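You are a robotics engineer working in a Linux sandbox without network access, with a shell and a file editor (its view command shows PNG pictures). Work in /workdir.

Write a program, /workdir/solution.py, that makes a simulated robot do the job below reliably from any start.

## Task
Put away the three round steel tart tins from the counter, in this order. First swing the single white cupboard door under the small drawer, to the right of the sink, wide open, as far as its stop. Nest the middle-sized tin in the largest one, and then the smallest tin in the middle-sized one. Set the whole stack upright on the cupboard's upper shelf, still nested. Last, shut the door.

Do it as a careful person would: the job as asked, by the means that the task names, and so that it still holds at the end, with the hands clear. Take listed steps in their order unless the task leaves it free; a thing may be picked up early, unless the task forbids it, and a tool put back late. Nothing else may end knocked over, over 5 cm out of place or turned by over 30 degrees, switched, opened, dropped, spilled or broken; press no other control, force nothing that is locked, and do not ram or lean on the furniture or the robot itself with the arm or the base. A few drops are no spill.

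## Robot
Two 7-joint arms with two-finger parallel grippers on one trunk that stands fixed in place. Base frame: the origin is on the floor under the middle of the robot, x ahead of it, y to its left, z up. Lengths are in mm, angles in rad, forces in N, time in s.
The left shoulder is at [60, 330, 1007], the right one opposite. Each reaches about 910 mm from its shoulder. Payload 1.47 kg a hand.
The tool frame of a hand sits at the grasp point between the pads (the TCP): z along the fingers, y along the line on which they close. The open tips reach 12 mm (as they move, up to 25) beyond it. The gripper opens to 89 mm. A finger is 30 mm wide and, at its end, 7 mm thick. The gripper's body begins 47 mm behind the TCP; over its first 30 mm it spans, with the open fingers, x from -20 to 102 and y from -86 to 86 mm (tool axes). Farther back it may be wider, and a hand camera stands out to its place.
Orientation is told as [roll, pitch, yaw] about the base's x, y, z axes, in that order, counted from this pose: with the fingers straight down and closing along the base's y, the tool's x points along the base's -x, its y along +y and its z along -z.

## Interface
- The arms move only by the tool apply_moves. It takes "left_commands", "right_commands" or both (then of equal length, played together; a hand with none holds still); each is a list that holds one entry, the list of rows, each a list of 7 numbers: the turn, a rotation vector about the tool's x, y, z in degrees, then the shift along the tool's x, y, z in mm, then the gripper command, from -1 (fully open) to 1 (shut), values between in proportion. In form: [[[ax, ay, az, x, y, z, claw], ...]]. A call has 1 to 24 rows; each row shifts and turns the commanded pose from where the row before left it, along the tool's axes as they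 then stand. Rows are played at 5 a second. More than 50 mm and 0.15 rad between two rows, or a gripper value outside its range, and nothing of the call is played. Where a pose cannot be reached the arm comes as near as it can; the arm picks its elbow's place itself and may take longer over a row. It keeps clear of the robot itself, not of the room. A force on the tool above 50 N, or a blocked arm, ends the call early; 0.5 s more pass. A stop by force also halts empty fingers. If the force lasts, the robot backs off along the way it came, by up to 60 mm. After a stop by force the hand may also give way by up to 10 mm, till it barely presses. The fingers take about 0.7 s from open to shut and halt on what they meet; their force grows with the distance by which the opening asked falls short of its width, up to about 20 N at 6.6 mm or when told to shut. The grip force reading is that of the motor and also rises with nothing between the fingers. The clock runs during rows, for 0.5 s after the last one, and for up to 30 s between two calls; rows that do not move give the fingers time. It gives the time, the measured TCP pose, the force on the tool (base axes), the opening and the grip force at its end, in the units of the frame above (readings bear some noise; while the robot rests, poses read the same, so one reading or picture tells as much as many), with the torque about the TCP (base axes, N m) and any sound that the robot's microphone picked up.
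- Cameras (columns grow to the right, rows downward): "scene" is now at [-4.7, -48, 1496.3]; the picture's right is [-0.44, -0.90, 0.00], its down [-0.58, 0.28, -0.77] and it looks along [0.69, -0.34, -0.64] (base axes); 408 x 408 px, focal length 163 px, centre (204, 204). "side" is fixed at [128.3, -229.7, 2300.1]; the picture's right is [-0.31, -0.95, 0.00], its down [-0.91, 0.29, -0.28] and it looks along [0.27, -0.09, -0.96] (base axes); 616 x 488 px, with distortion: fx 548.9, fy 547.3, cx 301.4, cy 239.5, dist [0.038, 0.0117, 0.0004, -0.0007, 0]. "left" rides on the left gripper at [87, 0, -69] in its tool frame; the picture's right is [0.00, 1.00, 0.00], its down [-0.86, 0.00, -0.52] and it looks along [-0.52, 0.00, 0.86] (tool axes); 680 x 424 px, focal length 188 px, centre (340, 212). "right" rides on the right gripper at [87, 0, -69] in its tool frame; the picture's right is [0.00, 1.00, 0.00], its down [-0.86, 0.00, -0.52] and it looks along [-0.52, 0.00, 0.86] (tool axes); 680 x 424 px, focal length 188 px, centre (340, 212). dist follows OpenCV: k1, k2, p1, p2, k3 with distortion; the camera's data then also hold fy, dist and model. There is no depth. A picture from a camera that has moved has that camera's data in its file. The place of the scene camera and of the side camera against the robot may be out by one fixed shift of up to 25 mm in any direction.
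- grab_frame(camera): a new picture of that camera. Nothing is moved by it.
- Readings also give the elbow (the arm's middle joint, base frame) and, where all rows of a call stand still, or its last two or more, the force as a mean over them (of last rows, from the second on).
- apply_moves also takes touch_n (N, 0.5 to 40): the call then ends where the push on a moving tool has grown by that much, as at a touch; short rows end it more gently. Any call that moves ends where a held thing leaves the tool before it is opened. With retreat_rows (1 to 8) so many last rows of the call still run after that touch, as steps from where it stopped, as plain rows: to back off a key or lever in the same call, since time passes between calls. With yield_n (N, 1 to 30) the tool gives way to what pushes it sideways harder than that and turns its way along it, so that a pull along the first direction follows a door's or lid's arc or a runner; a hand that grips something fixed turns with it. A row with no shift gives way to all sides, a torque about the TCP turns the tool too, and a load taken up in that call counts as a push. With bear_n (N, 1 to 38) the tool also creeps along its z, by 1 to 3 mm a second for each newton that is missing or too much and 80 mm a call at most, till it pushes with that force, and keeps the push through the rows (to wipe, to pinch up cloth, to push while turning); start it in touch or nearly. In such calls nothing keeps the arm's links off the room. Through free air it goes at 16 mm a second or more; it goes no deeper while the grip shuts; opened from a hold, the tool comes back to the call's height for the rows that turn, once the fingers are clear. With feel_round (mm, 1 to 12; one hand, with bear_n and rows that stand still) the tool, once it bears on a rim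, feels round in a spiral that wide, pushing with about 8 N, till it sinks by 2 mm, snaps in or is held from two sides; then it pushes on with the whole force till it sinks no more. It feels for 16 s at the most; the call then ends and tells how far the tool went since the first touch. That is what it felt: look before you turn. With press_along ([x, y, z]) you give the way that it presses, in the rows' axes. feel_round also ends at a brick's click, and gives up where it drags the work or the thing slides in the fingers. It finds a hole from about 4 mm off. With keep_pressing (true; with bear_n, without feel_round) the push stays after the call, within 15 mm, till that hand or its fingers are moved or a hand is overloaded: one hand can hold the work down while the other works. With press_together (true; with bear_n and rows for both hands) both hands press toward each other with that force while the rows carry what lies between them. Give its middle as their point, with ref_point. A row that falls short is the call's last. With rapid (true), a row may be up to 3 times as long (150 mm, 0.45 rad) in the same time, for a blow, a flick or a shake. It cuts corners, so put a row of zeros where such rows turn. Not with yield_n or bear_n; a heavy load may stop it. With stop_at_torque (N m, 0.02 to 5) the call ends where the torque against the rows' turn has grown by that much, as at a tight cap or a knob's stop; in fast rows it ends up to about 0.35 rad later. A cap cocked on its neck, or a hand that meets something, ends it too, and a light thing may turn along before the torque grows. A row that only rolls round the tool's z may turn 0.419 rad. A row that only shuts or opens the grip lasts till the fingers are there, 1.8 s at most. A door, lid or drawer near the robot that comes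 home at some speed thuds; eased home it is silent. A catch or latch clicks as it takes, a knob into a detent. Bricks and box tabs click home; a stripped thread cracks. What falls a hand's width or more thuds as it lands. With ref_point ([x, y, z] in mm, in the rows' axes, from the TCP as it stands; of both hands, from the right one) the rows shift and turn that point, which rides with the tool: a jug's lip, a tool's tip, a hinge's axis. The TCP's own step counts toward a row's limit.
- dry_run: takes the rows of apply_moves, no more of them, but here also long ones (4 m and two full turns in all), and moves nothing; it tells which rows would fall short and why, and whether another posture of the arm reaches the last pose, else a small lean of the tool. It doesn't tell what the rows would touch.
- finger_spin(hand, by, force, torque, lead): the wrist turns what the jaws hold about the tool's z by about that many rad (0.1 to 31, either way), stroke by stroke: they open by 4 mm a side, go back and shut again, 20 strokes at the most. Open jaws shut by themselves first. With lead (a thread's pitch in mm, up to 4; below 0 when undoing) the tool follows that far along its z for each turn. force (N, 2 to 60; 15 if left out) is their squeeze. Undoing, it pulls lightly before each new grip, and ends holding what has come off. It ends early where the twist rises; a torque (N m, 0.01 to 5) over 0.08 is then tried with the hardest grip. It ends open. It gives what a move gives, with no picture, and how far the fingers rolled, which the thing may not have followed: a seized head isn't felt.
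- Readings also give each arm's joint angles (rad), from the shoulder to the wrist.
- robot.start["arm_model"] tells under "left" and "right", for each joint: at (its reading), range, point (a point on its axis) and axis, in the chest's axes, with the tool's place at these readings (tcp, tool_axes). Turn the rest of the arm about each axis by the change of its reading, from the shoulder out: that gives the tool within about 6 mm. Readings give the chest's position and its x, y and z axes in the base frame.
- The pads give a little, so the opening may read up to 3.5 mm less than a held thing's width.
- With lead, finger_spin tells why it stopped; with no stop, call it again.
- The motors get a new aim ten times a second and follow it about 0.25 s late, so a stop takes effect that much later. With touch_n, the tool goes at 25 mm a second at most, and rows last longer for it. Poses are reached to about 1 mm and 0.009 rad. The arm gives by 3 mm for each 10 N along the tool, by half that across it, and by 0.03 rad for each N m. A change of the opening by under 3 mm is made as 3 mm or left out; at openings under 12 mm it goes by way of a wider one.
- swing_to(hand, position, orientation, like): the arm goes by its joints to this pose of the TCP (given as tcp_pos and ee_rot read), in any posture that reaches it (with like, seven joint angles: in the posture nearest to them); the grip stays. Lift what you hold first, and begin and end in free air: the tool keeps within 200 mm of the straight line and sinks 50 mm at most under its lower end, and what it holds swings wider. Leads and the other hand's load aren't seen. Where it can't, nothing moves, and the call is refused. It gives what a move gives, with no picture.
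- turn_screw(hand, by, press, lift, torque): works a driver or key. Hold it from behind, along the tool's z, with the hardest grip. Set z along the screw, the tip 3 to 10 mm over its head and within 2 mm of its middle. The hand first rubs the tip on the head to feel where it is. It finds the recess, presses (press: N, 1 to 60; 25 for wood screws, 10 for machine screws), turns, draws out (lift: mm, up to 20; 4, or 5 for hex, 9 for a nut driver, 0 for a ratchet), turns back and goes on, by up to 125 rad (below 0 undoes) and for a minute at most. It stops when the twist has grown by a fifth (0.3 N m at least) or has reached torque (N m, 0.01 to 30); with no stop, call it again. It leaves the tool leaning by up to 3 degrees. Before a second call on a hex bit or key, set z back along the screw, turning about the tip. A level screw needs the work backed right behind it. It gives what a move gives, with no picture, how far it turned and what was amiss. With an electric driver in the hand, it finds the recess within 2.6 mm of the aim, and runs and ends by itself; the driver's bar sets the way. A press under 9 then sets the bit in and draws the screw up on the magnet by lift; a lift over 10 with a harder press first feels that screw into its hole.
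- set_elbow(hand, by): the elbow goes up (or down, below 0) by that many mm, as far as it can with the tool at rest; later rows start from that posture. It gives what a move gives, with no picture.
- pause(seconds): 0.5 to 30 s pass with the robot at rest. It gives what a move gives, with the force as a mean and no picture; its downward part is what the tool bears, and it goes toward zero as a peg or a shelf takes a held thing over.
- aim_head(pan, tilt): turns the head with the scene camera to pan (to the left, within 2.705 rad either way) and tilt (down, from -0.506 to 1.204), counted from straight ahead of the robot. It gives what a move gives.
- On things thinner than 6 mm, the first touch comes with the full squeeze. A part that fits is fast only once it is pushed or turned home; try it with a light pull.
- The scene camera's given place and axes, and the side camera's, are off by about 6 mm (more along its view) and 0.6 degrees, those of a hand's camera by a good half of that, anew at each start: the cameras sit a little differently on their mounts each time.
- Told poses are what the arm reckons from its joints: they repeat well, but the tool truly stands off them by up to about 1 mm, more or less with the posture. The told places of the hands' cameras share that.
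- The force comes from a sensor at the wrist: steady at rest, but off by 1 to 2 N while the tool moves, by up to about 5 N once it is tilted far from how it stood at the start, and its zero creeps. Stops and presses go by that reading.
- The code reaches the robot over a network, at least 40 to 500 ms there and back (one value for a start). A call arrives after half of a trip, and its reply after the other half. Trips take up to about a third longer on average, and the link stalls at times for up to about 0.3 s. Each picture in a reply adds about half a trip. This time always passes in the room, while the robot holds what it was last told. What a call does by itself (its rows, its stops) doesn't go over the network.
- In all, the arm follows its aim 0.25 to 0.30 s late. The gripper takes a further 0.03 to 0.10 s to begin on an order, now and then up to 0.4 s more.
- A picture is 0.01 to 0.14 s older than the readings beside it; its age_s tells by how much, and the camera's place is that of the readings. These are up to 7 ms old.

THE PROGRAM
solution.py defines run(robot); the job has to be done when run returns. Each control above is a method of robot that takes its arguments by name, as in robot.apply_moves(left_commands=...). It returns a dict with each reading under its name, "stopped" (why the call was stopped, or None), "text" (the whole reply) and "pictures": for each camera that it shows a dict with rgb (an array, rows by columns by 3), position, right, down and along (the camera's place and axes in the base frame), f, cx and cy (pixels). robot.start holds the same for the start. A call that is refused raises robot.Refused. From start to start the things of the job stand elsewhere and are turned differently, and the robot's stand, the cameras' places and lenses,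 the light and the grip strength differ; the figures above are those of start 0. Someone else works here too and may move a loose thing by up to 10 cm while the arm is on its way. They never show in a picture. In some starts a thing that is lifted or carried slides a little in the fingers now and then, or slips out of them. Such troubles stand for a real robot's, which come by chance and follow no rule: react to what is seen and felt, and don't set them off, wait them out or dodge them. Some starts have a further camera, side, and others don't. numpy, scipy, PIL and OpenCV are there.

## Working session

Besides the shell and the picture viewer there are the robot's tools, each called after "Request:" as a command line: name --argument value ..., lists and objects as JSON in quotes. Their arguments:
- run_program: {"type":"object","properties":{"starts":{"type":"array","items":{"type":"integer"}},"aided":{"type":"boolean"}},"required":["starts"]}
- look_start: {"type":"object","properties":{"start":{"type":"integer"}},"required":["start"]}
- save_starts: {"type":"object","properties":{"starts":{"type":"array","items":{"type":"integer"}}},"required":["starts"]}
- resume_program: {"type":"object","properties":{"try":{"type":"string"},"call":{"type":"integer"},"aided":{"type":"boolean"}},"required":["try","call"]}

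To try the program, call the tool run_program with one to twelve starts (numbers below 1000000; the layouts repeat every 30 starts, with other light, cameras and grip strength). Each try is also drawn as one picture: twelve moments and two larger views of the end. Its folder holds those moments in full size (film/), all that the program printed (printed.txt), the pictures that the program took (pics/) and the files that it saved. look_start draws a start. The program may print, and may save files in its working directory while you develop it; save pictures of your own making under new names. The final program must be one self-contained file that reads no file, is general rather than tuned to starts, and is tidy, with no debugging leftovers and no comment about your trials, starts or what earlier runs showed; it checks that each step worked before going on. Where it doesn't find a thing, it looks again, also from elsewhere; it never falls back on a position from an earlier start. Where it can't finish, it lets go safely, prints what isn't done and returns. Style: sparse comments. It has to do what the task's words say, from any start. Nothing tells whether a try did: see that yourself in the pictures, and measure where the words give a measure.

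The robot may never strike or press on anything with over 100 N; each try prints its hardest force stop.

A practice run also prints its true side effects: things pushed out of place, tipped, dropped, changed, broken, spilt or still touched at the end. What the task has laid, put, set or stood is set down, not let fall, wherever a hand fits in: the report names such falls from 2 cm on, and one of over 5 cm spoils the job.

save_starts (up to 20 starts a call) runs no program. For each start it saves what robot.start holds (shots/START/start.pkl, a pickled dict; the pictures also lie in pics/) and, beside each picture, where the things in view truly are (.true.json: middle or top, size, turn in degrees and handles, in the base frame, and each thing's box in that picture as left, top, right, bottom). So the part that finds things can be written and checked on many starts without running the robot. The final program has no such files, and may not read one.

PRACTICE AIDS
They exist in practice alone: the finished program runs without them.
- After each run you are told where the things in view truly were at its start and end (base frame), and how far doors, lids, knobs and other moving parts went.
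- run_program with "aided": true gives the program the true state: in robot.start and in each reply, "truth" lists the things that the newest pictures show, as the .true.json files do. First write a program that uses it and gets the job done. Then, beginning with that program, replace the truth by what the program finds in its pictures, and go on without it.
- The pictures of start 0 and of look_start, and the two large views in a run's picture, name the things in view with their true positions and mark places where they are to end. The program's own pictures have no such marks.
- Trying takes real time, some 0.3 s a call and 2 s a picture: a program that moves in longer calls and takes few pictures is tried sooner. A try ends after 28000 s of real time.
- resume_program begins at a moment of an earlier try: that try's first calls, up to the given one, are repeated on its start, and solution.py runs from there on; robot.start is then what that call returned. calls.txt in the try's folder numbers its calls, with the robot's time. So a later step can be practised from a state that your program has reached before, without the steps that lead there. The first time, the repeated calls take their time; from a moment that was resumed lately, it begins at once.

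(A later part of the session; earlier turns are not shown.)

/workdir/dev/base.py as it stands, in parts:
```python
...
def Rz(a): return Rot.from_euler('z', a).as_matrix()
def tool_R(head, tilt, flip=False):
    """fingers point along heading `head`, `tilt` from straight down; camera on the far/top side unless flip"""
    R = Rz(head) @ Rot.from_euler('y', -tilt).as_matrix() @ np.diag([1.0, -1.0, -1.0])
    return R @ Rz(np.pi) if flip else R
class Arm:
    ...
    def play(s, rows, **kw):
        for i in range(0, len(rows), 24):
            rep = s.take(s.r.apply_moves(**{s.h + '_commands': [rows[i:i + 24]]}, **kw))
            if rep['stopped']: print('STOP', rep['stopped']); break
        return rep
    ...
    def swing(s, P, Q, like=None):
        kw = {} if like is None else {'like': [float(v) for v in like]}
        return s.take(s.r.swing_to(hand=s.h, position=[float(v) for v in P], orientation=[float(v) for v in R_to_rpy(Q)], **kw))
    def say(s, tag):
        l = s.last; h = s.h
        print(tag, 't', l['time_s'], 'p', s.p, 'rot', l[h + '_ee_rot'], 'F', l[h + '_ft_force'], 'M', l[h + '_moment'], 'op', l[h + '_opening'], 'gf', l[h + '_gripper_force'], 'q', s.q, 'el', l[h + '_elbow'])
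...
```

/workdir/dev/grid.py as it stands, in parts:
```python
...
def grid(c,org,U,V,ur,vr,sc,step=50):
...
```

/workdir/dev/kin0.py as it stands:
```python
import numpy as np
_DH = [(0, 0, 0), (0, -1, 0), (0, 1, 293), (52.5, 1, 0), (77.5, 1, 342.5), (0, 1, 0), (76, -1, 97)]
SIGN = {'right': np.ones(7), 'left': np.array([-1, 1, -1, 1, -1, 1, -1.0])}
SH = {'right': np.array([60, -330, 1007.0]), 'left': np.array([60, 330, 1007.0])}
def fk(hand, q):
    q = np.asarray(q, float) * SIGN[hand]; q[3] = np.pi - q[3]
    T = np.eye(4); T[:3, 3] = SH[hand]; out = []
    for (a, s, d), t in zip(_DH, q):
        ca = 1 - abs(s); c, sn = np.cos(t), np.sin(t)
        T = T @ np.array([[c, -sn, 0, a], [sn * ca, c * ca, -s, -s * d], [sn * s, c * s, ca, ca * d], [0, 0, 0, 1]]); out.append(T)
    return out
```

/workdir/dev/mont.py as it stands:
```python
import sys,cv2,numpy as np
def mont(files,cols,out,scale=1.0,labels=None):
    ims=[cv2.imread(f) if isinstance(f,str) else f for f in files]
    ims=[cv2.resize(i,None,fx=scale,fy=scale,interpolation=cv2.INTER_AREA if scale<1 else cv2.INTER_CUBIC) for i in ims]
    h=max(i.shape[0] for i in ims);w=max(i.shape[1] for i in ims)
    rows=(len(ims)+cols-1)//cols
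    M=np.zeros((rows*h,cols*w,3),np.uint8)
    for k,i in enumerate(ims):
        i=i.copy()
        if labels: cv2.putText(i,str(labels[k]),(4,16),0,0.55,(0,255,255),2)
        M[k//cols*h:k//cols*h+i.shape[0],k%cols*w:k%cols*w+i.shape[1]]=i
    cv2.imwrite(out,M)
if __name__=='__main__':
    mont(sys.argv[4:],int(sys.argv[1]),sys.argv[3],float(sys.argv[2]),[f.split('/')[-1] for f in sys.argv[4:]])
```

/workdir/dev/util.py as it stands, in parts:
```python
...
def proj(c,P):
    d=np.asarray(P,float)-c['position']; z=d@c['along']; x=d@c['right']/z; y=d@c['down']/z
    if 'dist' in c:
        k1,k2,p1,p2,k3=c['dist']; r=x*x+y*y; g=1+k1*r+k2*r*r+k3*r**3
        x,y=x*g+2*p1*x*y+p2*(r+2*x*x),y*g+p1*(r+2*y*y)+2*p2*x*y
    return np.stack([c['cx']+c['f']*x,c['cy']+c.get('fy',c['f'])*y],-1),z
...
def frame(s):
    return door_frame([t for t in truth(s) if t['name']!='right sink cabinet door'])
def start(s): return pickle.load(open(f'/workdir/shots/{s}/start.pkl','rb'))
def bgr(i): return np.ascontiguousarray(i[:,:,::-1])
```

View /workdir/view/a.png

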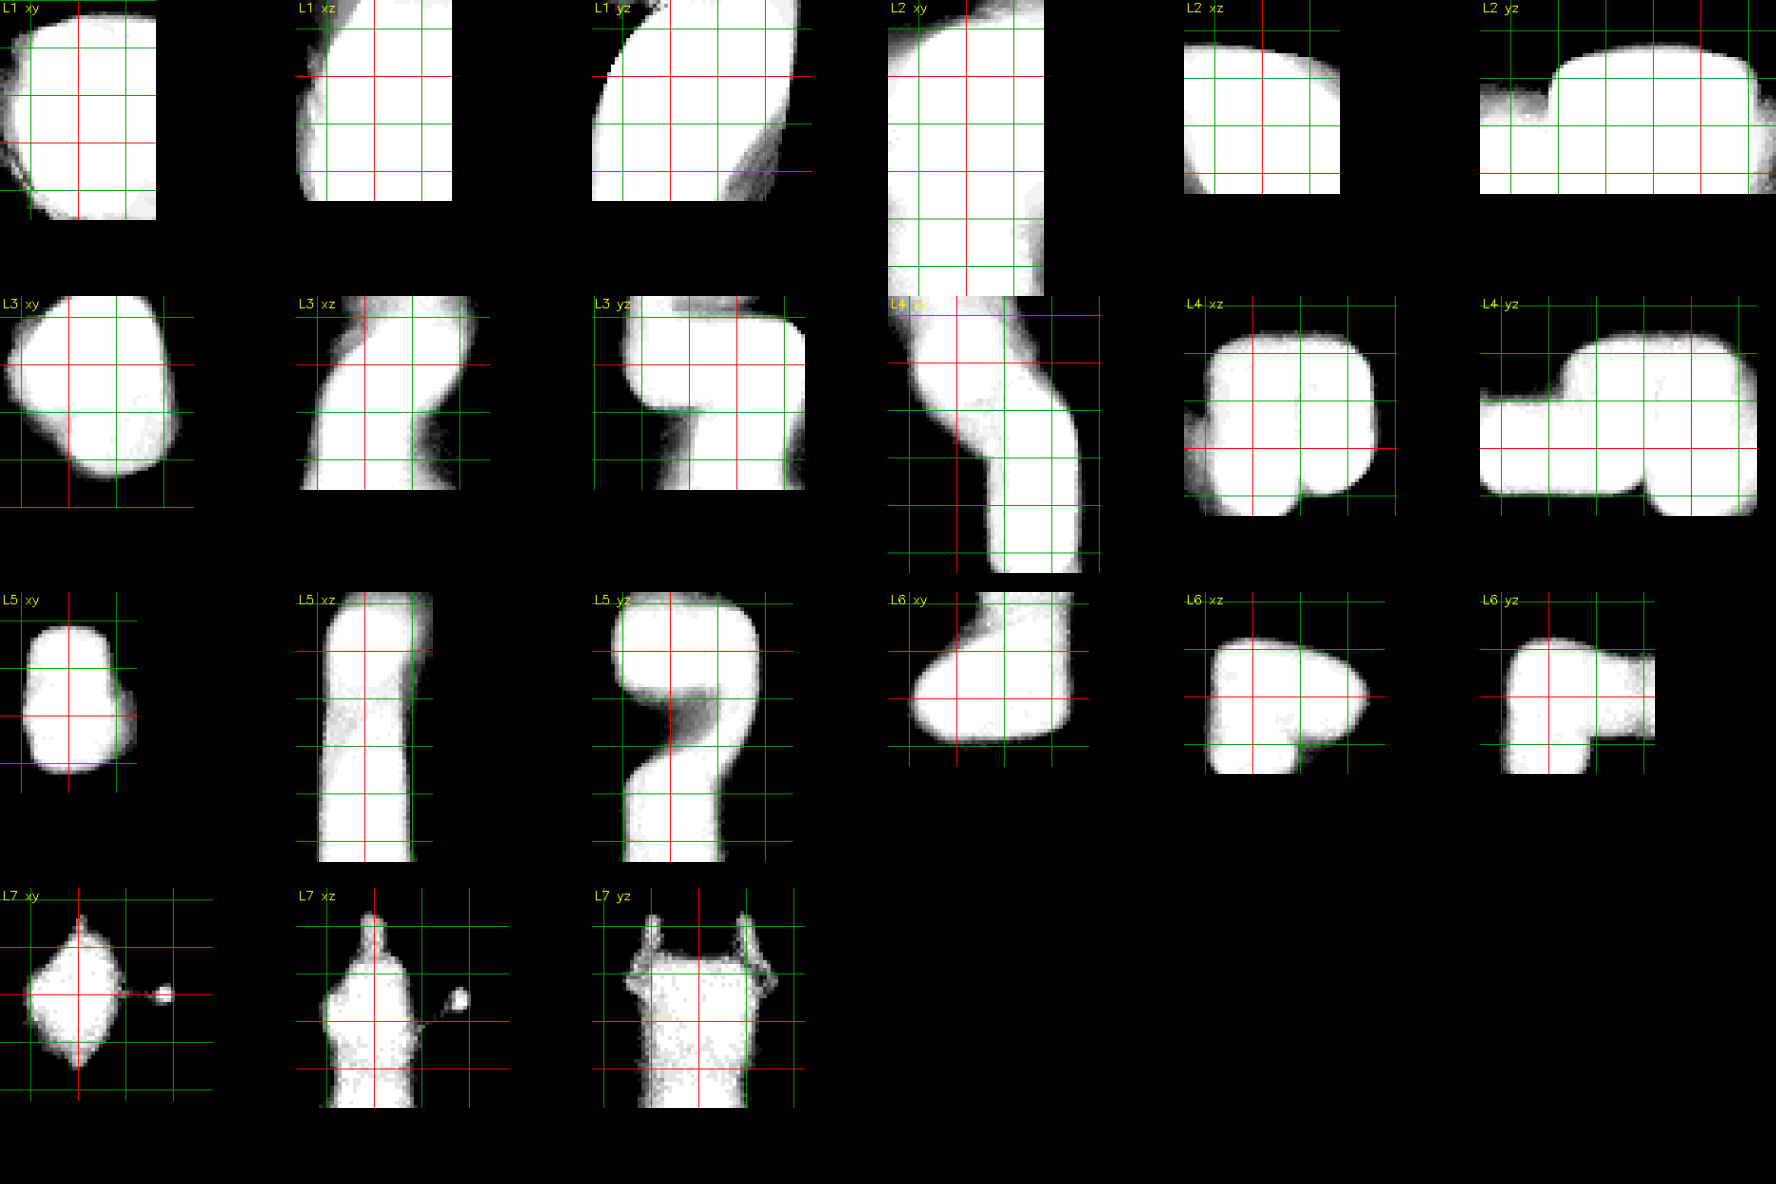

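```bash
cd /workdir; cat > dev/model0.py <<'E'
import numpy as np
from base import *
from kin0 import _DH, SIGN, SH
LIM = np.array([[-3.054, 3.054], [-2.024, 2.059], [-3.054, 3.054], [-0.052, 3.159], [-3.054, 3.054], [-1.658, 3.106], [-3.054, 3.054]])
BALLS = np.array([
 (1,0,0,85,52),(1,0,-55,85,48),(1,0,-110,82,50),(1,0,-115,40,50),(1,0,-120,0,50),(1,0,-170,0,48),
 (2,0,0,-70,48),(2,20,0,-30,48),(2,52,15,0,50),(2,52,-28,0,50),(2,52,-70,0,50),
 (3,0,0,70,50),(3,40,-40,72,48),(3,77,-85,70,48),(3,77,-88,35,46),(3,77,-90,0,46),(3,77,-125,0,46),(3,77,-160,0,46),
 (4,0,0,-150,46),(4,0,15,-115,43),(4,0,40,-80,41),(4,0,52,-42,42),(4,0,52,0,46),(4,0,18,0,46),(4,0,-18,0,46),
 (5,40,0,6,48),(5,76,0,0,45),(5,76,35,0,44),(5,76,70,0,42),
 (6,0,0,5,41),(6,0,20,42,40),(6,0,-20,42,40),(6,-20,0,60,34),(6,0,28,78,32),(6,0,-28,78,32),(6,0,66,92,21),(6,0,-66,92,21),(6,0,56,120,18),(6,0,-56,120,18),(6,88,0,74,22),(6,58,0,54,16)],float)
LI = BALLS[:,0].astype(int); RAD = BALLS[:,4]
def fkv(hand,q):
    q=np.array(q,float)*SIGN[hand]; q[...,3]=np.pi-q[...,3]
    T=np.broadcast_to(np.eye(4),q.shape[:-1]+(4,4)).copy(); T[...,:3,3]=SH[hand]; out=[]
    for j,(a,s,d) in enumerate(_DH):
        ca=1-abs(s); c,sn=np.cos(q[...,j]),np.sin(q[...,j]); A=np.zeros_like(T)
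        A[...,0,0]=c;A[...,0,1]=-sn;A[...,0,3]=a;A[...,1,0]=sn*ca;A[...,1,1]=c*ca;A[...,1,2]=-s;A[...,1,3]=-s*d
        A[...,2,0]=sn*s;A[...,2,1]=c*s;A[...,2,2]=ca;A[...,2,3]=ca*d;A[...,3,3]=1
        T=T@A; out.append(T)
    return np.stack(out,-3)
def balls(T):
    F=T[...,LI,:3,:]; return np.einsum('...ij,...j->...i',F[...,:3],BALLS[:,1:4])+F[...,3]
def boxd(P,lo,hi):
    d=np.maximum(lo-P[...,None,:],P[...,None,:]-hi)
    return np.linalg.norm(np.maximum(d,0),axis=-1)+np.minimum(d.max(-1),0)
KB=np.array([(-42,600,-38,3000,875,915),(0,600,-20,400,695,880),(0,600,392,3000,0,880),(17,600,-20,0,0,880),(38,600,0,392,402,420),(-35,0,180,212,762,794)],float)
RB=np.array([(-150,162,-458,458,690,740),(15,105,285,375,740,1007),(15,105,-375,-285,740,1007),(-145,-85,-30,30,740,1500),(-70,70,-70,70,0,700)],float)
def clear(P,O,th,phi):
    Pk=(P-O)@Rz(th); Pd=Pk@Rz(phi)
    e=np.concatenate([boxd(Pk,KB[:,0::2],KB[:,1::2]),boxd(Pd,np.array([[0,0,125],[-34,344,644]]),np.array([[17,388,701],[0,376,676]]))],-1)-RAD[:,None]
    r=(boxd(P,RB[:,0::2],RB[:,1::2])-RAD[:,None])[...,6:,:]
    return e,r
E
cat > dev/reach.py <<'E'
from util import *
from model0 import *
from scipy.optimize import minimize
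rng=np.random.default_rng(0)
def best(hand,O,th,marg,tiltr=(0.3,1.25),ext=8,zc=434,n=25,phi=105):
    def parts(q):
        T=fkv(hand,q); E=T[...,6,:,:]; c=E[...,:3,3]+(150+ext)*E[...,:3,2]; ck=(c-O)@Rz(th)
        e,r=clear(balls(T),O,th,np.radians(phi)); t=np.arccos(-E[...,2,2])
        eq=np.stack([(ck[...,2]-zc)/100,E[...,2,1]],-1)
        iq=np.concatenate([(e.min(-1)-marg)/100,(r.min(-1)-15)/100,np.stack([t-tiltr[0],tiltr[1]-t,(ck[...,1]-58)/100,(334-ck[...,1])/100,E[...,2,0]],-1)],-1)
        return -ck[...,0:1]/100,eq,iq,ck,t
    cache={}
    def ev(q):
        k=q.tobytes()
        if k not in cache:
            cache.clear(); r=parts(q+np.vstack([np.zeros(7),1e-5*np.eye(7)])); cache[k]=[(x[0],(x[1:]-x[0]).T/1e-5) for x in r[:3]]
        return cache[k]
    res=[]
    Q=rng.uniform(LIM[:,0],LIM[:,1],(60000,7)); Q[:,3]=rng.uniform(0.2,1.2,len(Q))
    E=fkv(hand,Q)[:,6]; ck=(E[:,:3,3]+150*E[:,:3,2]-O)@Rz(th)
    for q in Q[np.argsort(np.linalg.norm(ck-[50,200,434],axis=1))[:n]]:
        r=minimize(lambda q:ev(q)[0][0][0],q,jac=lambda q:ev(q)[0][1][0].copy(),method='SLSQP',bounds=LIM+[.05,-.05],constraints=[dict(type='eq',fun=lambda q:ev(q)[1][0],jac=lambda q:ev(q)[1][1]),dict(type='ineq',fun=lambda q:ev(q)[2][0],jac=lambda q:ev(q)[2][1])],options=dict(maxiter=80))
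        f,eq,iq,ck,t=parts(r.x)
        if abs(eq).max()<0.005 and iq.min()>-0.005:
            z=Rz(th).T@fkv(hand,r.x)[6,:3,2]; res.append((ck[0],ck,t,np.arctan2(z[1],z[0]),r.x))
    return max(res,key=lambda r:r[0]) if res else None
if __name__=='__main__':
  seen=set()
  for s in range(30):
    O,th=frame(s); key=(tuple((O/10).round()),th)
    if key in seen: continue
    seen.add(key)
    for h in ('left','right'):
        sk=(SH[h]-O)@Rz(th)
        if np.linalg.norm(sk-[40,np.clip(sk[1],60,330),434])>930: continue
        r=best(h,O,th,10)
        print(s,h,sk[:2].round(),None if r is None else (r[1].round(),'tilt %.0f head %.0f'%(np.degrees(r[2]),np.degrees(r[3])),r[4]),flush=True)
E
time OMP_NUM_THREADS=1 ./py dev/reach.py
```

```text
0 right [-490.  278.] (array([221., 278., 434.]), 'tilt 36 head 12', array([-0.08,  2.01,  0.32,  0.52,  0.18,  0.02, -0.69]))
1 right [-440.  328.] (array([247., 253., 434.]), 'tilt 44 head 6', array([-0.4 ,  2.01,  0.5 ,  0.77, -0.43, -0.27, -0.41]))
2 left [-540.  138.] (array([171., 138., 434.]), 'tilt 36 head -12', array([-0.08,  2.01,  0.32,  0.52,  0.18,  0.02, -0.69]))
3 left [-590.  438.] (array([108., 301., 434.]), 'tilt 36 head 8', array([ 0.31,  2.01, -0.41,  0.5 , -0.27,  0.11,  0.99]))
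3 right [-590. -222.] (array([ 34., 108., 434.]), 'tilt 43 head -4', array([ 0.66,  2.01, -0.52,  0.47, -0.7 ,  0.26,  1.72]))
5 right [-540.  228.] (array([171., 228., 434.]), 'tilt 36 head 12', array([-0.08,  2.01,  0.32,  0.52,  0.18,  0.02, -0.69]))
6 left [-540.  588.] (array([106., 295., 434.]), 'tilt 37 head -0', array([ 0.57,  2.01, -0.48,  0.49, -0.37,  0.16,  1.24]))
6 right [-540.  -72.] (array([150.,  85., 434.]), 'tilt 60 head -11', array([ 0.21,  2.01,  0.26,  0.49, -2.44,  0.58,  2.46]))
7 left [-224.  749.] (array([226., 310., 434.]), 'tilt 46 head 15', array([ 0.72,  2.01, -0.95,  0.96,  0.33,  0.47,  1.76]))
7 right [-691.  282.] (array([ 21., 282., 434.]), 'tilt 33 head 0', array([ 0.79,  2.01,  0.  ,  0.49, -0.  ,  0.07, -0.  ]))
8 left [-274.  799.] (array([159., 305., 434.]), 'tilt 50 head 11', array([ 0.43,  2.01, -0.58,  0.5 , -0.53,  0.72,  2.08]))
10 left [-540.  488.] (array([145., 301., 434.]), 'tilt 57 head 6', array([ 0.2 ,  2.01,  0.38,  0.48, -2.51,  0.52,  2.35]))
10 right [-540. -172.] (array([113.,  85., 434.]), 'tilt 53 head -12', array([ 0.46,  2.01,  0.01,  0.43, -1.77,  0.54,  2.23]))
11 left [-325.  648.] (array([235., 311., 434.]), 'tilt 46 head 16', array([ 0.43,  2.01, -0.93,  0.98,  0.22,  0.25,  1.65]))
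13 left [-540.  388.] (array([166., 304., 434.]), 'tilt 61 head 9', array([ 0.05,  2.01,  0.31,  0.49, -2.74,  0.51,  2.57]))
13 right [-540. -272.] (array([ 49., 111., 434.]), 'tilt 46 head -2', array([ 0.81,  2.01, -0.62,  0.51, -0.69,  0.3 ,  1.87]))
17 right [-324. -383.] (array([105.,  86., 434.]), 'tilt 53 head -10', array([ 0.44,  1.84, -0.36,  0.79, -1.  ,  0.7 ,  2.37]))
18 right [-274. -283.] (array([224., 125., 434.]), 'tilt 41 head 25', array([ 0.53,  2.01, -0.83,  0.83,  2.53,  0.04, -1.14]))
19 left [-590.  538.] (array([ 78., 298., 434.]), 'tilt 37 head 4', array([ 0.48,  2.01, -0.48,  0.49, -0.37,  0.15,  1.23]))
19 right [-590. -122.] (array([ 86.,  90., 434.]), 'tilt 56 head -7', array([ 0.28,  2.01,  0.28,  0.46, -2.33,  0.52,  2.34]))
22 left [-540.  688.] (array([ 49., 288., 434.]), 'tilt 31 head -38', array([ 0.58,  2.01,  0.07,  0.47,  0.03,  0.12, -0.16]))
22 right [-540.   28.] (array([166., 105., 434.]), 'tilt 36 head 15', array([ 0.1 ,  2.01,  0.18,  0.5 ,  0.49,  0.03, -0.78]))
24 left [-691.   84.] (array([ 21., 100., 434.]), 'tilt 66 head -4', array([ 0.78,  2.01, -0.1 ,  0.49,  3.  ,  0.51, -2.96]))
24 right [-224. -383.] (array([138.,  97., 434.]), 'tilt 59 head -6', array([-2.42, -1.84,  2.63,  0.96, -0.88,  0.7 ,  2.51]))
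27 right [-220. -182.] (array([261.,  93., 434.]), 'tilt 41 head -6', array([-0.02,  2.01, -0.77,  1.31,  1.94,  0.02, -0.  ]))
real	0m58.864s
user	0m57.728s
sys	0m1.048s
```

```bash
cd /workdir; cat > dev/e4.py <<'E'
import time
def run(robot):
    rng = np.random.default_rng(2)
    a = Arm(robot, 'right'); b = Arm(robot, 'left')
    log = []
    a.swing([400, -330, 1100], tool_R(0, 0.5), like=[0, 0, 0, 1.8, 0, 1.3, 0]); a.say('s')
    def rec(kind, extra, f):
        q0 = a.q; t0 = a.last['time_s']
        try: rep = f()
        except robot.Refused as e: print('refused', e); return
        log.append((kind, extra, q0, a.q, rep['time_s'] - t0, [v for k, v in rep.items() if 'reach' in k]))
    for i in range(40):
        P = rng.uniform([380, -550, 560], [700, -100, 1050]); Q = tool_R(rng.uniform(-0.7, 0.7), rng.uniform(0.2, 1.1))
        rows = a.rows([(P, Q)])
        n = [1, 3, 24][i % 3]
        for k in range(0, len(rows), n): rec('rows', rows[k:k + n], lambda: a.play(rows[k:k + n]))
        if i % 5 == 4:
            q = np.array([rng.uniform(-.3, .3), 0.6, rng.uniform(-.5, .5), 1.6, rng.uniform(-.5, .5), 0.4, 0]); T = fk('right', q)[6]
            rec('swing', q, lambda: a.swing(T[:3, 3] + 150 * T[:3, 2], T[:3, :3], like=q))
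    for goal in ([0.3, 2.0, -0.4, 0.5, -0.27, 0.11, 1.0], [0, 0.6, 0, 1.6, 0, 0.4, 0], [-0.2, 1.84, -0.36, 0.79, -1., 0.7, 2.37], [0, 0.6, 0, 1.6, 0, 0.4, 0], [-0.5, 2.01, 0.26, 0.49, -2.44, 0.58, 2.46]):
        goal = np.array(goal); goal[0] = min(goal[0], -0.1); q0 = a.q
        for t in np.linspace(0, 1, 7)[1:]:
            q = q0 + t * (goal - q0); T = fk('right', q)[6]
            rec('swing', q, lambda: a.swing(T[:3, 3] + 150 * T[:3, 2], T[:3, :3], like=q))
    pickle.dump(log, open('null.pkl', 'wb'))
E
cat dev/base.py dev/kin0.py dev/e4.py > solution.py
```

```text
(no output)
```

Request:
run_program --starts '[2]'

```text
start 2: the program ran to its end; ended at 316 s after 222 calls; force stops 0; side effects: paper bin is still touched; picture: runs/007_start2/film.png
truly, at the start (base frame, mm): pan cabinet door middle [609.0, 386.0, 413.0], turned to 0.0 degrees (shut 0.0, open 105.0); tart mold middle [637.0, 257.0, 926.0], turned 49.0 degrees; tart mold middle [621.0, 403.0, 926.0], turned -28.0 degrees; tart mold middle [729.0, 315.0, 926.0], turned -95.0 degrees
truly, at the end (base frame, mm): pan cabinet door middle [609.0, 386.0, 413.0], turned to 0.0 degrees (shut 0.0, open 105.0); tart mold middle [637.0, 257.0, 926.0], turned 49.0 degrees; tart mold middle [621.0, 403.0, 926.0], turned -28.0 degrees; tart mold middle [729.0, 315.0, 926.0], turned -95.0 degrees; paper bin middle [776.0, -838.0, 250.0], turned -87.0 degrees; recycling bin middle [389.0, -834.0, 280.0], turned -91.0 degrees
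truly, parts that move: pan cabinet door turns from 0 (shut) to 105 (open) degrees: 0 at the start, 0 to 0 on the way, 0 at the end; cutlery drawer slides from 0 (shut) to 359 (open) mm: 0 at the start, 0 to 0 on the way, 0 at the end
s t 3.4 p [ 400.2 -330.1 1100.5] rot [-0.005, 0.501, 3.139] F [-0.5, 0.2, 0.2] M [-0.05, -0.06, 0.0] op 88.8 gf 0.2 q [ 0.   -0.88 -0.    2.54  0.    0.98  0.  ] el [-133.0, -330.9, 1233.0]
STOP stopped in row 2 (right hand): the arm was blocked (arm near the robot's body); the commanded pose is now the measured one
```

```bash
cd /workdir; cat > /tmp/z.py <<'E'
from util import *
from model0 import *
L=pickle.load(open('runs/007_start2/null.pkl','rb'))
def pose(q):
    T=fkv('right',q); E=T[6]; return E[:3,3]+150*E[:3,2],E[:3,:3],T
def jac(q):
    p,R,T=pose(q); ax=T[:,:3,2]*np.array([1,1,1,-1,1,1,1])[:,None]
    return np.vstack([np.cross(ax,p-T[:,:3,3]).T/1000,ax.T])
def ik(q,P,Q):
    for i in range(20):
        p,R,_=pose(q); e=np.r_[(P-p)/1000,Rot.from_matrix(Q@R.T).as_rotvec()]; J=jac(q)
        q=q+J.T@np.linalg.solve(J@J.T+1e-5*np.eye(6),e)
    return q
def null(q):
    n=np.linalg.svd(jac(q))[2][-1]; return n*np.sign(n[2])
k=0
for kind,x,q0,q1,dt,msg in L:
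    if kind=='swing':
        print('swing',x,q1-x,'dt %.1f step %.2f'%(dt,abs(x-q0).max()))
    else:
        p,R,_=pose(q0);q=q0
        for r in x:
            p=p+R@r[3:6];R=R@Rot.from_rotvec(np.radians(r[:3])).as_matrix();q=ik(q,p,R)
        k+=1
        if k<75: print('rows',len(x),q1,'null dev %.3f'%((q1-q)@null(q)),'res %.3f'%np.linalg.norm(q1-q),'dt %.1f'%dt,str(msg)[:50])
E
./py /tmp/z.py
```

```text
rows 1 [-0.07 -0.87  0.04  2.64 -0.03  0.83  0.09] null dev -0.000 res 0.005 dt 1.1 []
rows 1 [-0.14 -0.84  0.09  2.73 -0.06  0.66  0.19] null dev 0.001 res 0.006 dt 1.1 []
rows 1 [-0.24 -0.77  0.17  2.8  -0.1   0.49  0.32] null dev 0.002 res 0.007 dt 1.0 []
rows 1 [-0.4  -0.68  0.3   2.84 -0.15  0.31  0.48] null dev 0.004 res 0.008 dt 0.9 []
rows 1 [-0.64 -0.59  0.52  2.86 -0.23  0.13  0.68] null dev 0.011 res 0.018 dt 1.0 []
rows 3 [-1.79 -0.44  1.6   2.8  -0.29 -0.4   0.79] null dev -0.002 res 0.013 dt 1.5 []
rows 3 [-2.44 -0.84  2.21  2.57 -0.3  -0.75  0.94] null dev -0.070 res 0.071 dt 1.4 []
rows 3 [-2.64 -1.23  2.39  2.25 -0.21 -0.88  0.99] null dev -0.017 res 0.018 dt 1.3 []
rows 2 [-2.73 -1.46  2.45  1.99 -0.16 -0.89  0.99] null dev -0.011 res 0.012 dt 1.3 []
rows 5 [-2.88 -0.98  2.09  2.06 -1.31 -1.1   1.03] null dev -0.031 res 0.031 dt 2.0 []
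rows 1 [-2.74 -0.91  2.05  2.13 -1.34 -1.03  1.13] null dev -0.006 res 0.008 dt 1.0 []
rows 1 [-2.6  -0.84  2.    2.17 -1.38 -0.94  1.26] null dev -0.003 res 0.007 dt 1.0 []
rows 1 [-2.46 -0.79  1.96  2.19 -1.45 -0.86  1.44] null dev -0.005 res 0.007 dt 1.1 []
rows 1 [-2.32 -0.77  1.91  2.16 -1.56 -0.8   1.65] null dev -0.011 res 0.011 dt 0.9 []
rows 1 [-2.19 -0.78  1.85  2.1  -1.68 -0.78  1.91] null dev -0.019 res 0.020 dt 1.1 []
rows 1 [-2.09 -0.84  1.79  2.01 -1.79 -0.83  2.18] null dev -0.025 res 0.034 dt 1.0 []
rows 1 [-2.01 -0.92  1.75  1.91 -1.86 -0.89  2.41] null dev -0.018 res 0.021 dt 1.1 []
rows 1 [-1.97 -0.99  1.71  1.78 -1.91 -0.98  2.63] null dev -0.016 res 0.017 dt 1.7 []
rows 1 [-1.96 -1.06  1.69  1.62 -1.97 -1.07  2.85] null dev 0.022 res 0.025 dt 1.0 []
rows 1 [-1.97 -1.13  1.67  1.44 -1.99 -1.17  3.04] null dev -0.016 res 0.020 dt 1.0 []
rows 3 [-1.86 -0.8   1.58  1.87 -2.04 -1.02  2.46] null dev 0.014 res 0.016 dt 1.5 []
rows 3 [-1.81 -0.5   1.41  2.05 -2.16 -0.99  2.02] null dev 0.011 res 0.019 dt 2.1 []
rows 1 [-1.82 -0.41  1.35  2.06 -2.22 -1.01  1.89] null dev -0.007 res 0.012 dt 1.7 []
swing [ 0.25  0.6  -0.03  1.6   0.19  0.4   0.  ] [ 0.    0.   -0.01  0.    0.02 -0.   -0.01] dt 4.2 step 2.41
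rows 14 [-1.93  1.16  0.78  2.55 -0.5  -0.08 -1.47] null dev -0.197 res 0.198 dt 3.7 []
rows 1 [-1.76  1.11  0.77  2.59 -0.43 -0.25 -1.36] null dev 0.008 res 0.014 dt 0.9 []
rows 1 [-1.58  1.07  0.78  2.62 -0.32 -0.42 -1.27] null dev 0.001 res 0.008 dt 1.0 []
rows 1 [-1.42  1.06  0.82  2.62 -0.15 -0.55 -1.24] null dev 0.064 res 0.065 dt 1.6 []
rows 1 [-1.25  1.02  0.84  2.6  -0.01 -0.65 -1.15] null dev -0.009 res 0.013 dt 1.0 []
rows 1 [-1.08  0.99  0.87  2.55  0.15 -0.72 -1.08] null dev -0.010 res 0.013 dt 0.9 []
rows 1 [-0.93  0.97  0.9   2.48  0.32 -0.76 -1.05] null dev 0.028 res 0.028 dt 1.7 []
rows 1 [-0.77  0.95  0.9   2.38  0.47 -0.78 -1.01] null dev -0.014 res 0.021 dt 1.3 []
rows 1 [-0.61  0.93  0.89  2.25  0.67 -0.77 -1.04] null dev 0.030 res 0.037 dt 0.9 []
rows 1 [-0.44  0.91  0.84  2.1   0.85 -0.75 -1.06] null dev -0.011 res 0.019 dt 1.7 []
rows 3 [-0.71  0.63  1.    2.25  0.84 -0.58 -1.08] null dev 0.022 res 0.022 dt 1.3 []
rows 3 [-1.13  0.36  1.28  2.31  0.74 -0.29 -1.01] null dev -0.052 res 0.054 dt 1.4 []
rows 1 [-1.34  0.32  1.45  2.3   0.72 -0.2  -1.  ] null dev -0.005 res 0.013 dt 0.9 []
rows 8 [ 0.18  0.55  0.26  2.2   1.62 -0.27 -1.34] null dev -0.403 res 0.620 dt 3.2 []
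rows 1 [-0.18  0.5   0.55  2.43  1.11 -0.4  -0.92] null dev 0.921 res 0.927 dt 1.1 []
rows 1 [-0.42  0.44  0.7   2.58  0.86 -0.48 -0.76] null dev -0.001 res 0.008 dt 0.9 []
rows 1 [-0.66  0.38  0.83  2.71  0.64 -0.53 -0.63] null dev -0.011 res 0.015 dt 0.9 []
rows 1 [-0.91  0.33  0.94  2.82  0.42 -0.57 -0.52] null dev -0.014 res 0.015 dt 0.9 []
rows 1 [-1.22  0.29  1.08  2.9   0.21 -0.61 -0.45] null dev 0.059 res 0.061 dt 1.0 []
rows 1 [-1.31  0.17  0.94  2.95 -0.22 -0.64 -0.18] null dev -0.418 res 0.427 dt 1.3 []
rows 1 [-1.5   0.13  0.91  2.96 -0.52 -0.68 -0.06] null dev -0.035 res 0.038 dt 1.2 []
rows 1 [-1.63  0.1   0.85  2.94 -0.77 -0.73  0.04] null dev -0.032 res 0.038 dt 0.9 []
rows 1 [-1.73  0.11  0.78  2.9  -0.98 -0.79  0.11] null dev -0.017 res 0.019 dt 0.9 []
rows 1 [-1.8   0.13  0.7   2.85 -1.15 -0.84  0.17] null dev -0.017 res 0.019 dt 0.9 []
swing [ 0.2   0.6  -0.11  1.6   0.47  0.4   0.  ] [-0.01  0.    0.02 -0.   -0.02  0.    0.02] dt 3.1 step 2.01
rows 3 [ 0.46  0.49 -0.3   1.97  0.3   0.24  0.28] null dev 0.007 res 0.015 dt 1.5 []
rows 3 [ 0.82  0.5  -0.55  2.21  0.18  0.18  0.6 ] null dev -0.000 res 0.012 dt 1.5 []
rows 1 [ 0.94  0.53 -0.62  2.27  0.16  0.19  0.7 ] null dev -0.000 res 0.014 dt 1.1 []
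rows 6 [ 1.68  1.46 -0.59  2.47  0.81 -0.28  1.36] null dev 0.080 res 0.081 dt 2.0 []
rows 1 [ 1.52  1.31 -0.56  2.62  0.65 -0.55  1.29] null dev -0.035 res 0.037 dt 1.1 []
rows 1 [ 1.4   1.21 -0.59  2.74  0.46 -0.76  1.24] null dev -0.011 res 0.018 dt 0.9 []
rows 1 [ 1.29  1.14 -0.68  2.84  0.24 -0.95  1.16] null dev 0.004 res 0.011 dt 1.7 []
rows 1 [ 1.19  1.05 -0.8   2.92 -0.   -1.09  1.05] null dev 0.014 res 0.021 dt 1.1 []
rows 1 [ 1.1   0.99 -0.96  2.96 -0.29 -1.19  0.94] null dev -0.021 res 0.026 dt 1.0 []
rows 1 [ 1.02  0.88 -1.16  2.97 -0.61 -1.21  0.81] null dev 0.012 res 0.014 dt 1.1 []
rows 1 [ 0.99  0.81 -1.37  2.93 -0.94 -1.2   0.76] null dev -0.029 res 0.035 dt 1.1 []
rows 3 [ 1.09  0.73 -1.33  2.61 -1.04 -0.89  1.09] null dev -0.001 res 0.018 dt 2.1 []
rows 3 [ 0.94  0.72 -1.13  2.17 -1.29 -0.66  1.5 ] null dev -0.016 res 0.016 dt 2.1 []
rows 2 [ 0.81  0.86 -1.04  1.74 -1.59 -0.65  1.96] null dev -0.059 res 0.059 dt 1.2 []
rows 7 [-0.01  1.28 -1.19  0.44 -1.89 -1.43  2.63] null dev -10.063 res 26.810 dt 2.2 ['row 7 (row 7: the arm is stretched; short by 35.
swing [-0.12  0.6   0.43  1.6   0.28  0.4   0.  ] [-0.01  0.    0.01  0.   -0.01  0.    0.01] dt 4.5 step 2.63
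rows 1 [-0.2   0.56  0.48  1.73  0.3   0.34 -0.08] null dev -0.000 res 0.010 dt 0.9 []
rows 1 [-0.26  0.53  0.52  1.85  0.33  0.29 -0.17] null dev -0.001 res 0.004 dt 1.1 []
rows 1 [-0.32  0.51  0.55  1.95  0.35  0.25 -0.25] null dev 0.001 res 0.014 dt 1.7 []
rows 1 [-0.39  0.5   0.59  2.05  0.36  0.2  -0.33] null dev 0.001 res 0.008 dt 1.0 []
rows 1 [-0.46  0.49  0.63  2.14  0.37  0.15 -0.41] null dev 0.003 res 0.009 dt 1.7 []
rows 1 [-0.52  0.5   0.67  2.22  0.37  0.09 -0.49] null dev 0.003 res 0.005 dt 1.1 []
rows 1 [-0.58  0.52  0.69  2.3   0.36  0.04 -0.55] null dev 0.005 res 0.008 dt 1.1 []
rows 1 [-0.63  0.55  0.69  2.37  0.34 -0.02 -0.61] null dev 0.006 res 0.008 dt 1.0 []
rows 1 [-0.67  0.57  0.68  2.43  0.3  -0.08 -0.67] null dev -0.005 res 0.014 dt 1.1 []
rows 1 [-0.71  0.62  0.67  2.48  0.26 -0.14 -0.73] null dev -0.004 res 0.024 dt 1.1 []
rows 1 [-0.73  0.66  0.62  2.53  0.21 -0.22 -0.78] null dev -0.010 res 0.015 dt 0.9 []
rows 1 [-0.74  0.71  0.57  2.56  0.17 -0.28 -0.84] null dev -0.007 res 0.009 dt 0.9 []
swing [ 0.16  0.6  -0.44  1.6  -0.32  0.4   0.  ] [-0. -0.  0.  0.  0. -0.  0.] dt 3.0 step 1.74
swing [-0.18  0.6   0.05  1.6  -0.21  0.4   0.  ] [ 0.    0.   -0.    0.    0.01 -0.01 -0.01] dt 4.9 step 2.85
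swing [0.28 0.6  0.21 1.6  0.24 0.4  0.  ] [-0.02  0.    0.02  0.   -0.02 -0.    0.01] dt 2.1 step 1.01
swing [-0.16  0.6  -0.42  1.6   0.25  0.4   0.  ] [-0. -0.  0.  0. -0. -0.  0.] dt 3.4 step 1.50
swing [0.06 0.6  0.49 1.6  0.46 0.4  0.  ] [-0.    0.    0.   -0.   -0.    0.01  0.  ] dt 3.6 step 2.40
swing [0.03 0.83 0.34 1.42 0.34 0.36 0.17] [ 0.    0.   -0.   -0.01  0.01  0.01 -0.  ] dt 1.2 step 0.23
swing [0.   1.07 0.19 1.23 0.22 0.31 0.33] [-0.    0.01  0.   -0.    0.    0.   -0.  ] dt 1.3 step 0.23
swing [-0.02  1.3   0.04  1.05  0.09  0.26  0.5 ] [-0.    0.    0.01 -0.   -0.01  0.    0.01] dt 2.0 step 0.23
swing [-0.05  1.53 -0.1   0.87 -0.03  0.21  0.67] [ 0.    0.   -0.   -0.01  0.01  0.01  0.  ] dt 1.1 step 0.23
swing [-0.07  1.77 -0.25  0.68 -0.15  0.16  0.83] [ 0.03  0.01 -0.05  0.    0.12 -0.   -0.06] dt 1.4 step 0.23
swing [-0.1   2.   -0.4   0.5  -0.27  0.11  1.  ] [ 0.    0.   -0.   -0.    0.04  0.01 -0.03] dt 1.9 step 0.24
swing [-0.1   1.77 -0.33  0.68 -0.2   0.16  0.81] [-0.01  0.    0.02 -0.01 -0.06  0.01  0.04] dt 2.0 step 0.23
swing [-0.1   1.53 -0.27  0.86 -0.16  0.21  0.65] [ 0.    0.   -0.    0.   -0.   -0.    0.01] dt 1.2 step 0.24
swing [-0.1   1.3  -0.2   1.05 -0.12  0.26  0.49] [ 0.01  0.   -0.01 -0.    0.01  0.   -0.  ] dt 1.1 step 0.23
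swing [-0.1   1.07 -0.13  1.23 -0.08  0.31  0.32] [-0.01 -0.    0.02  0.01 -0.04 -0.01  0.03] dt 1.2 step 0.24
swing [-0.1   0.83 -0.07  1.42 -0.04  0.35  0.16] [ 0.  0.  0. -0. -0. -0.  0.] dt 1.2 step 0.23
swing [-0.1  0.6  0.   1.6  0.   0.4  0. ] [ 0.   -0.   -0.    0.   -0.   -0.    0.01] dt 1.3 step 0.23
swing [-0.12  0.81 -0.06  1.47 -0.17  0.45  0.4 ] [ 0.    0.   -0.   -0.01  0.01  0.   -0.  ] dt 2.2 step 0.39
swing [-0.13  1.01 -0.12  1.33 -0.34  0.5   0.79] [ 0.01 -0.   -0.01  0.    0.02 -0.01 -0.02] dt 1.5 step 0.40
swing [-0.15  1.22 -0.18  1.2  -0.5   0.55  1.19] [ 0.01  0.   -0.02  0.    0.04 -0.   -0.02] dt 1.5 step 0.41
swing [-0.17  1.43 -0.24  1.06 -0.67  0.6   1.58] [ 0.01 -0.   -0.02  0.01  0.03 -0.01 -0.01] dt 1.5 step 0.41
swing [-0.18  1.63 -0.3   0.93 -0.83  0.65  1.98] [-0.01 -0.    0.01 -0.   -0.01  0.01 -0.  ] dt 1.5 step 0.41
swing [-0.2   1.84 -0.36  0.79 -1.    0.7   2.37] [ 0.02  0.01 -0.04  0.    0.05 -0.01 -0.01] dt 1.4 step 0.40
swing [-0.17  1.64 -0.33  0.93 -0.79  0.64  1.97] [ 0.    0.   -0.01 -0.    0.02 -0.   -0.01] dt 2.2 step 0.39
swing [-0.15  1.43 -0.26  1.06 -0.63  0.59  1.57] [ 0.01  0.   -0.02  0.    0.04 -0.01 -0.02] dt 1.3 step 0.39
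swing [-0.14  1.22 -0.2   1.2  -0.47  0.54  1.18] [ 0.01 -0.   -0.01  0.01  0.02 -0.01 -0.01] dt 1.4 step 0.37
swing [-0.13  1.02 -0.13  1.33 -0.32  0.5   0.79] [ 0.01  0.   -0.01  0.    0.02 -0.   -0.02] dt 1.3 step 0.38
swing [-0.11  0.81 -0.07  1.47 -0.16  0.45  0.39] [ 0.01 -0.   -0.01  0.01  0.01 -0.01 -0.01] dt 1.4 step 0.38
swing [-0.1  0.6  0.   1.6  0.   0.4  0. ] [ 0.01 -0.   -0.01  0.    0.   -0.   -0.  ] dt 1.3 step 0.39
swing [-0.16  0.83  0.04  1.42 -0.4   0.43  0.41] [-0.    0.   -0.   -0.    0.01  0.   -0.  ] dt 1.4 step 0.41
swing [-0.23  1.07  0.08  1.23 -0.81  0.46  0.82] [-0.01  0.    0.02 -0.   -0.02  0.    0.01] dt 1.4 step 0.41
swing [-0.3   1.3   0.13  1.04 -1.22  0.49  1.23] [-0.01  0.    0.03 -0.   -0.02  0.01 -0.  ] dt 2.2 step 0.40
swing [-0.36  1.54  0.17  0.86 -1.63  0.52  1.64] [ 0.02 -0.   -0.04 -0.    0.05 -0.02 -0.01] dt 1.3 step 0.41
swing [-0.43  1.77  0.22  0.68 -2.03  0.55  2.05] [ 0.02  0.   -0.04 -0.01  0.05 -0.01 -0.  ] dt 1.6 step 0.46
swing [-0.5   2.01  0.26  0.49 -2.44  0.58  2.46] [ 0.02  0.02 -0.06 -0.03  0.07 -0.02 -0.  ] dt 1.4 step 0.45
```

```bash
cd /workdir
cat > /tmp/z.py <<'E'
from util import *
BX=[(-42,610,-38,2500,875,915),(440,610,60,1500,915,1230),(310,610,720,860,915,1330),(280,610,0,1500,1370,2100),(610,730,-110,2500,0,2400),(320,430,150,400,915,955),(-380,330,-1180,-890,0,570),(20,610,1130,1700,915,1100)]
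out=[]
for s,cn in ((0,'scene'),(9,'scene'),(27,'scene'),(17,'scene'),(7,'scene'),(3,'side')):
    O,th=frame(s);c=start(s)['pictures'][cn]; k=1.5 if cn=='scene' else 1; im=cv2.resize(bgr(c['rgb']),None,fx=k,fy=k,interpolation=2)
    for n,b in enumerate(BX):
        C=np.array([[b[i],b[2+j],b[4+l]] for i in (0,1) for j in (0,1) for l in (0,1)],float)
        for i in range(8):
            for m in (1,2,4):
                if not i&m:
                    px,z=proj(c,O+np.linspace(C[i],C[i|m],30)@Rz(th).T); px=px[(z>100)&(abs(px).max(1)<3000)]
                    if len(px)>1: cv2.polylines(im,[(px*k).astype('i4')],0,[(0,255,0),(255,0,0),(0,0,255),(255,0,255),(0,255,255),(255,255,0),(0,128,255),(128,0,255)][n],1)
    out.append(im)
mont(out,3,'view/a.png')
E
./py /tmp/z.py
```

```text
(no output)
```

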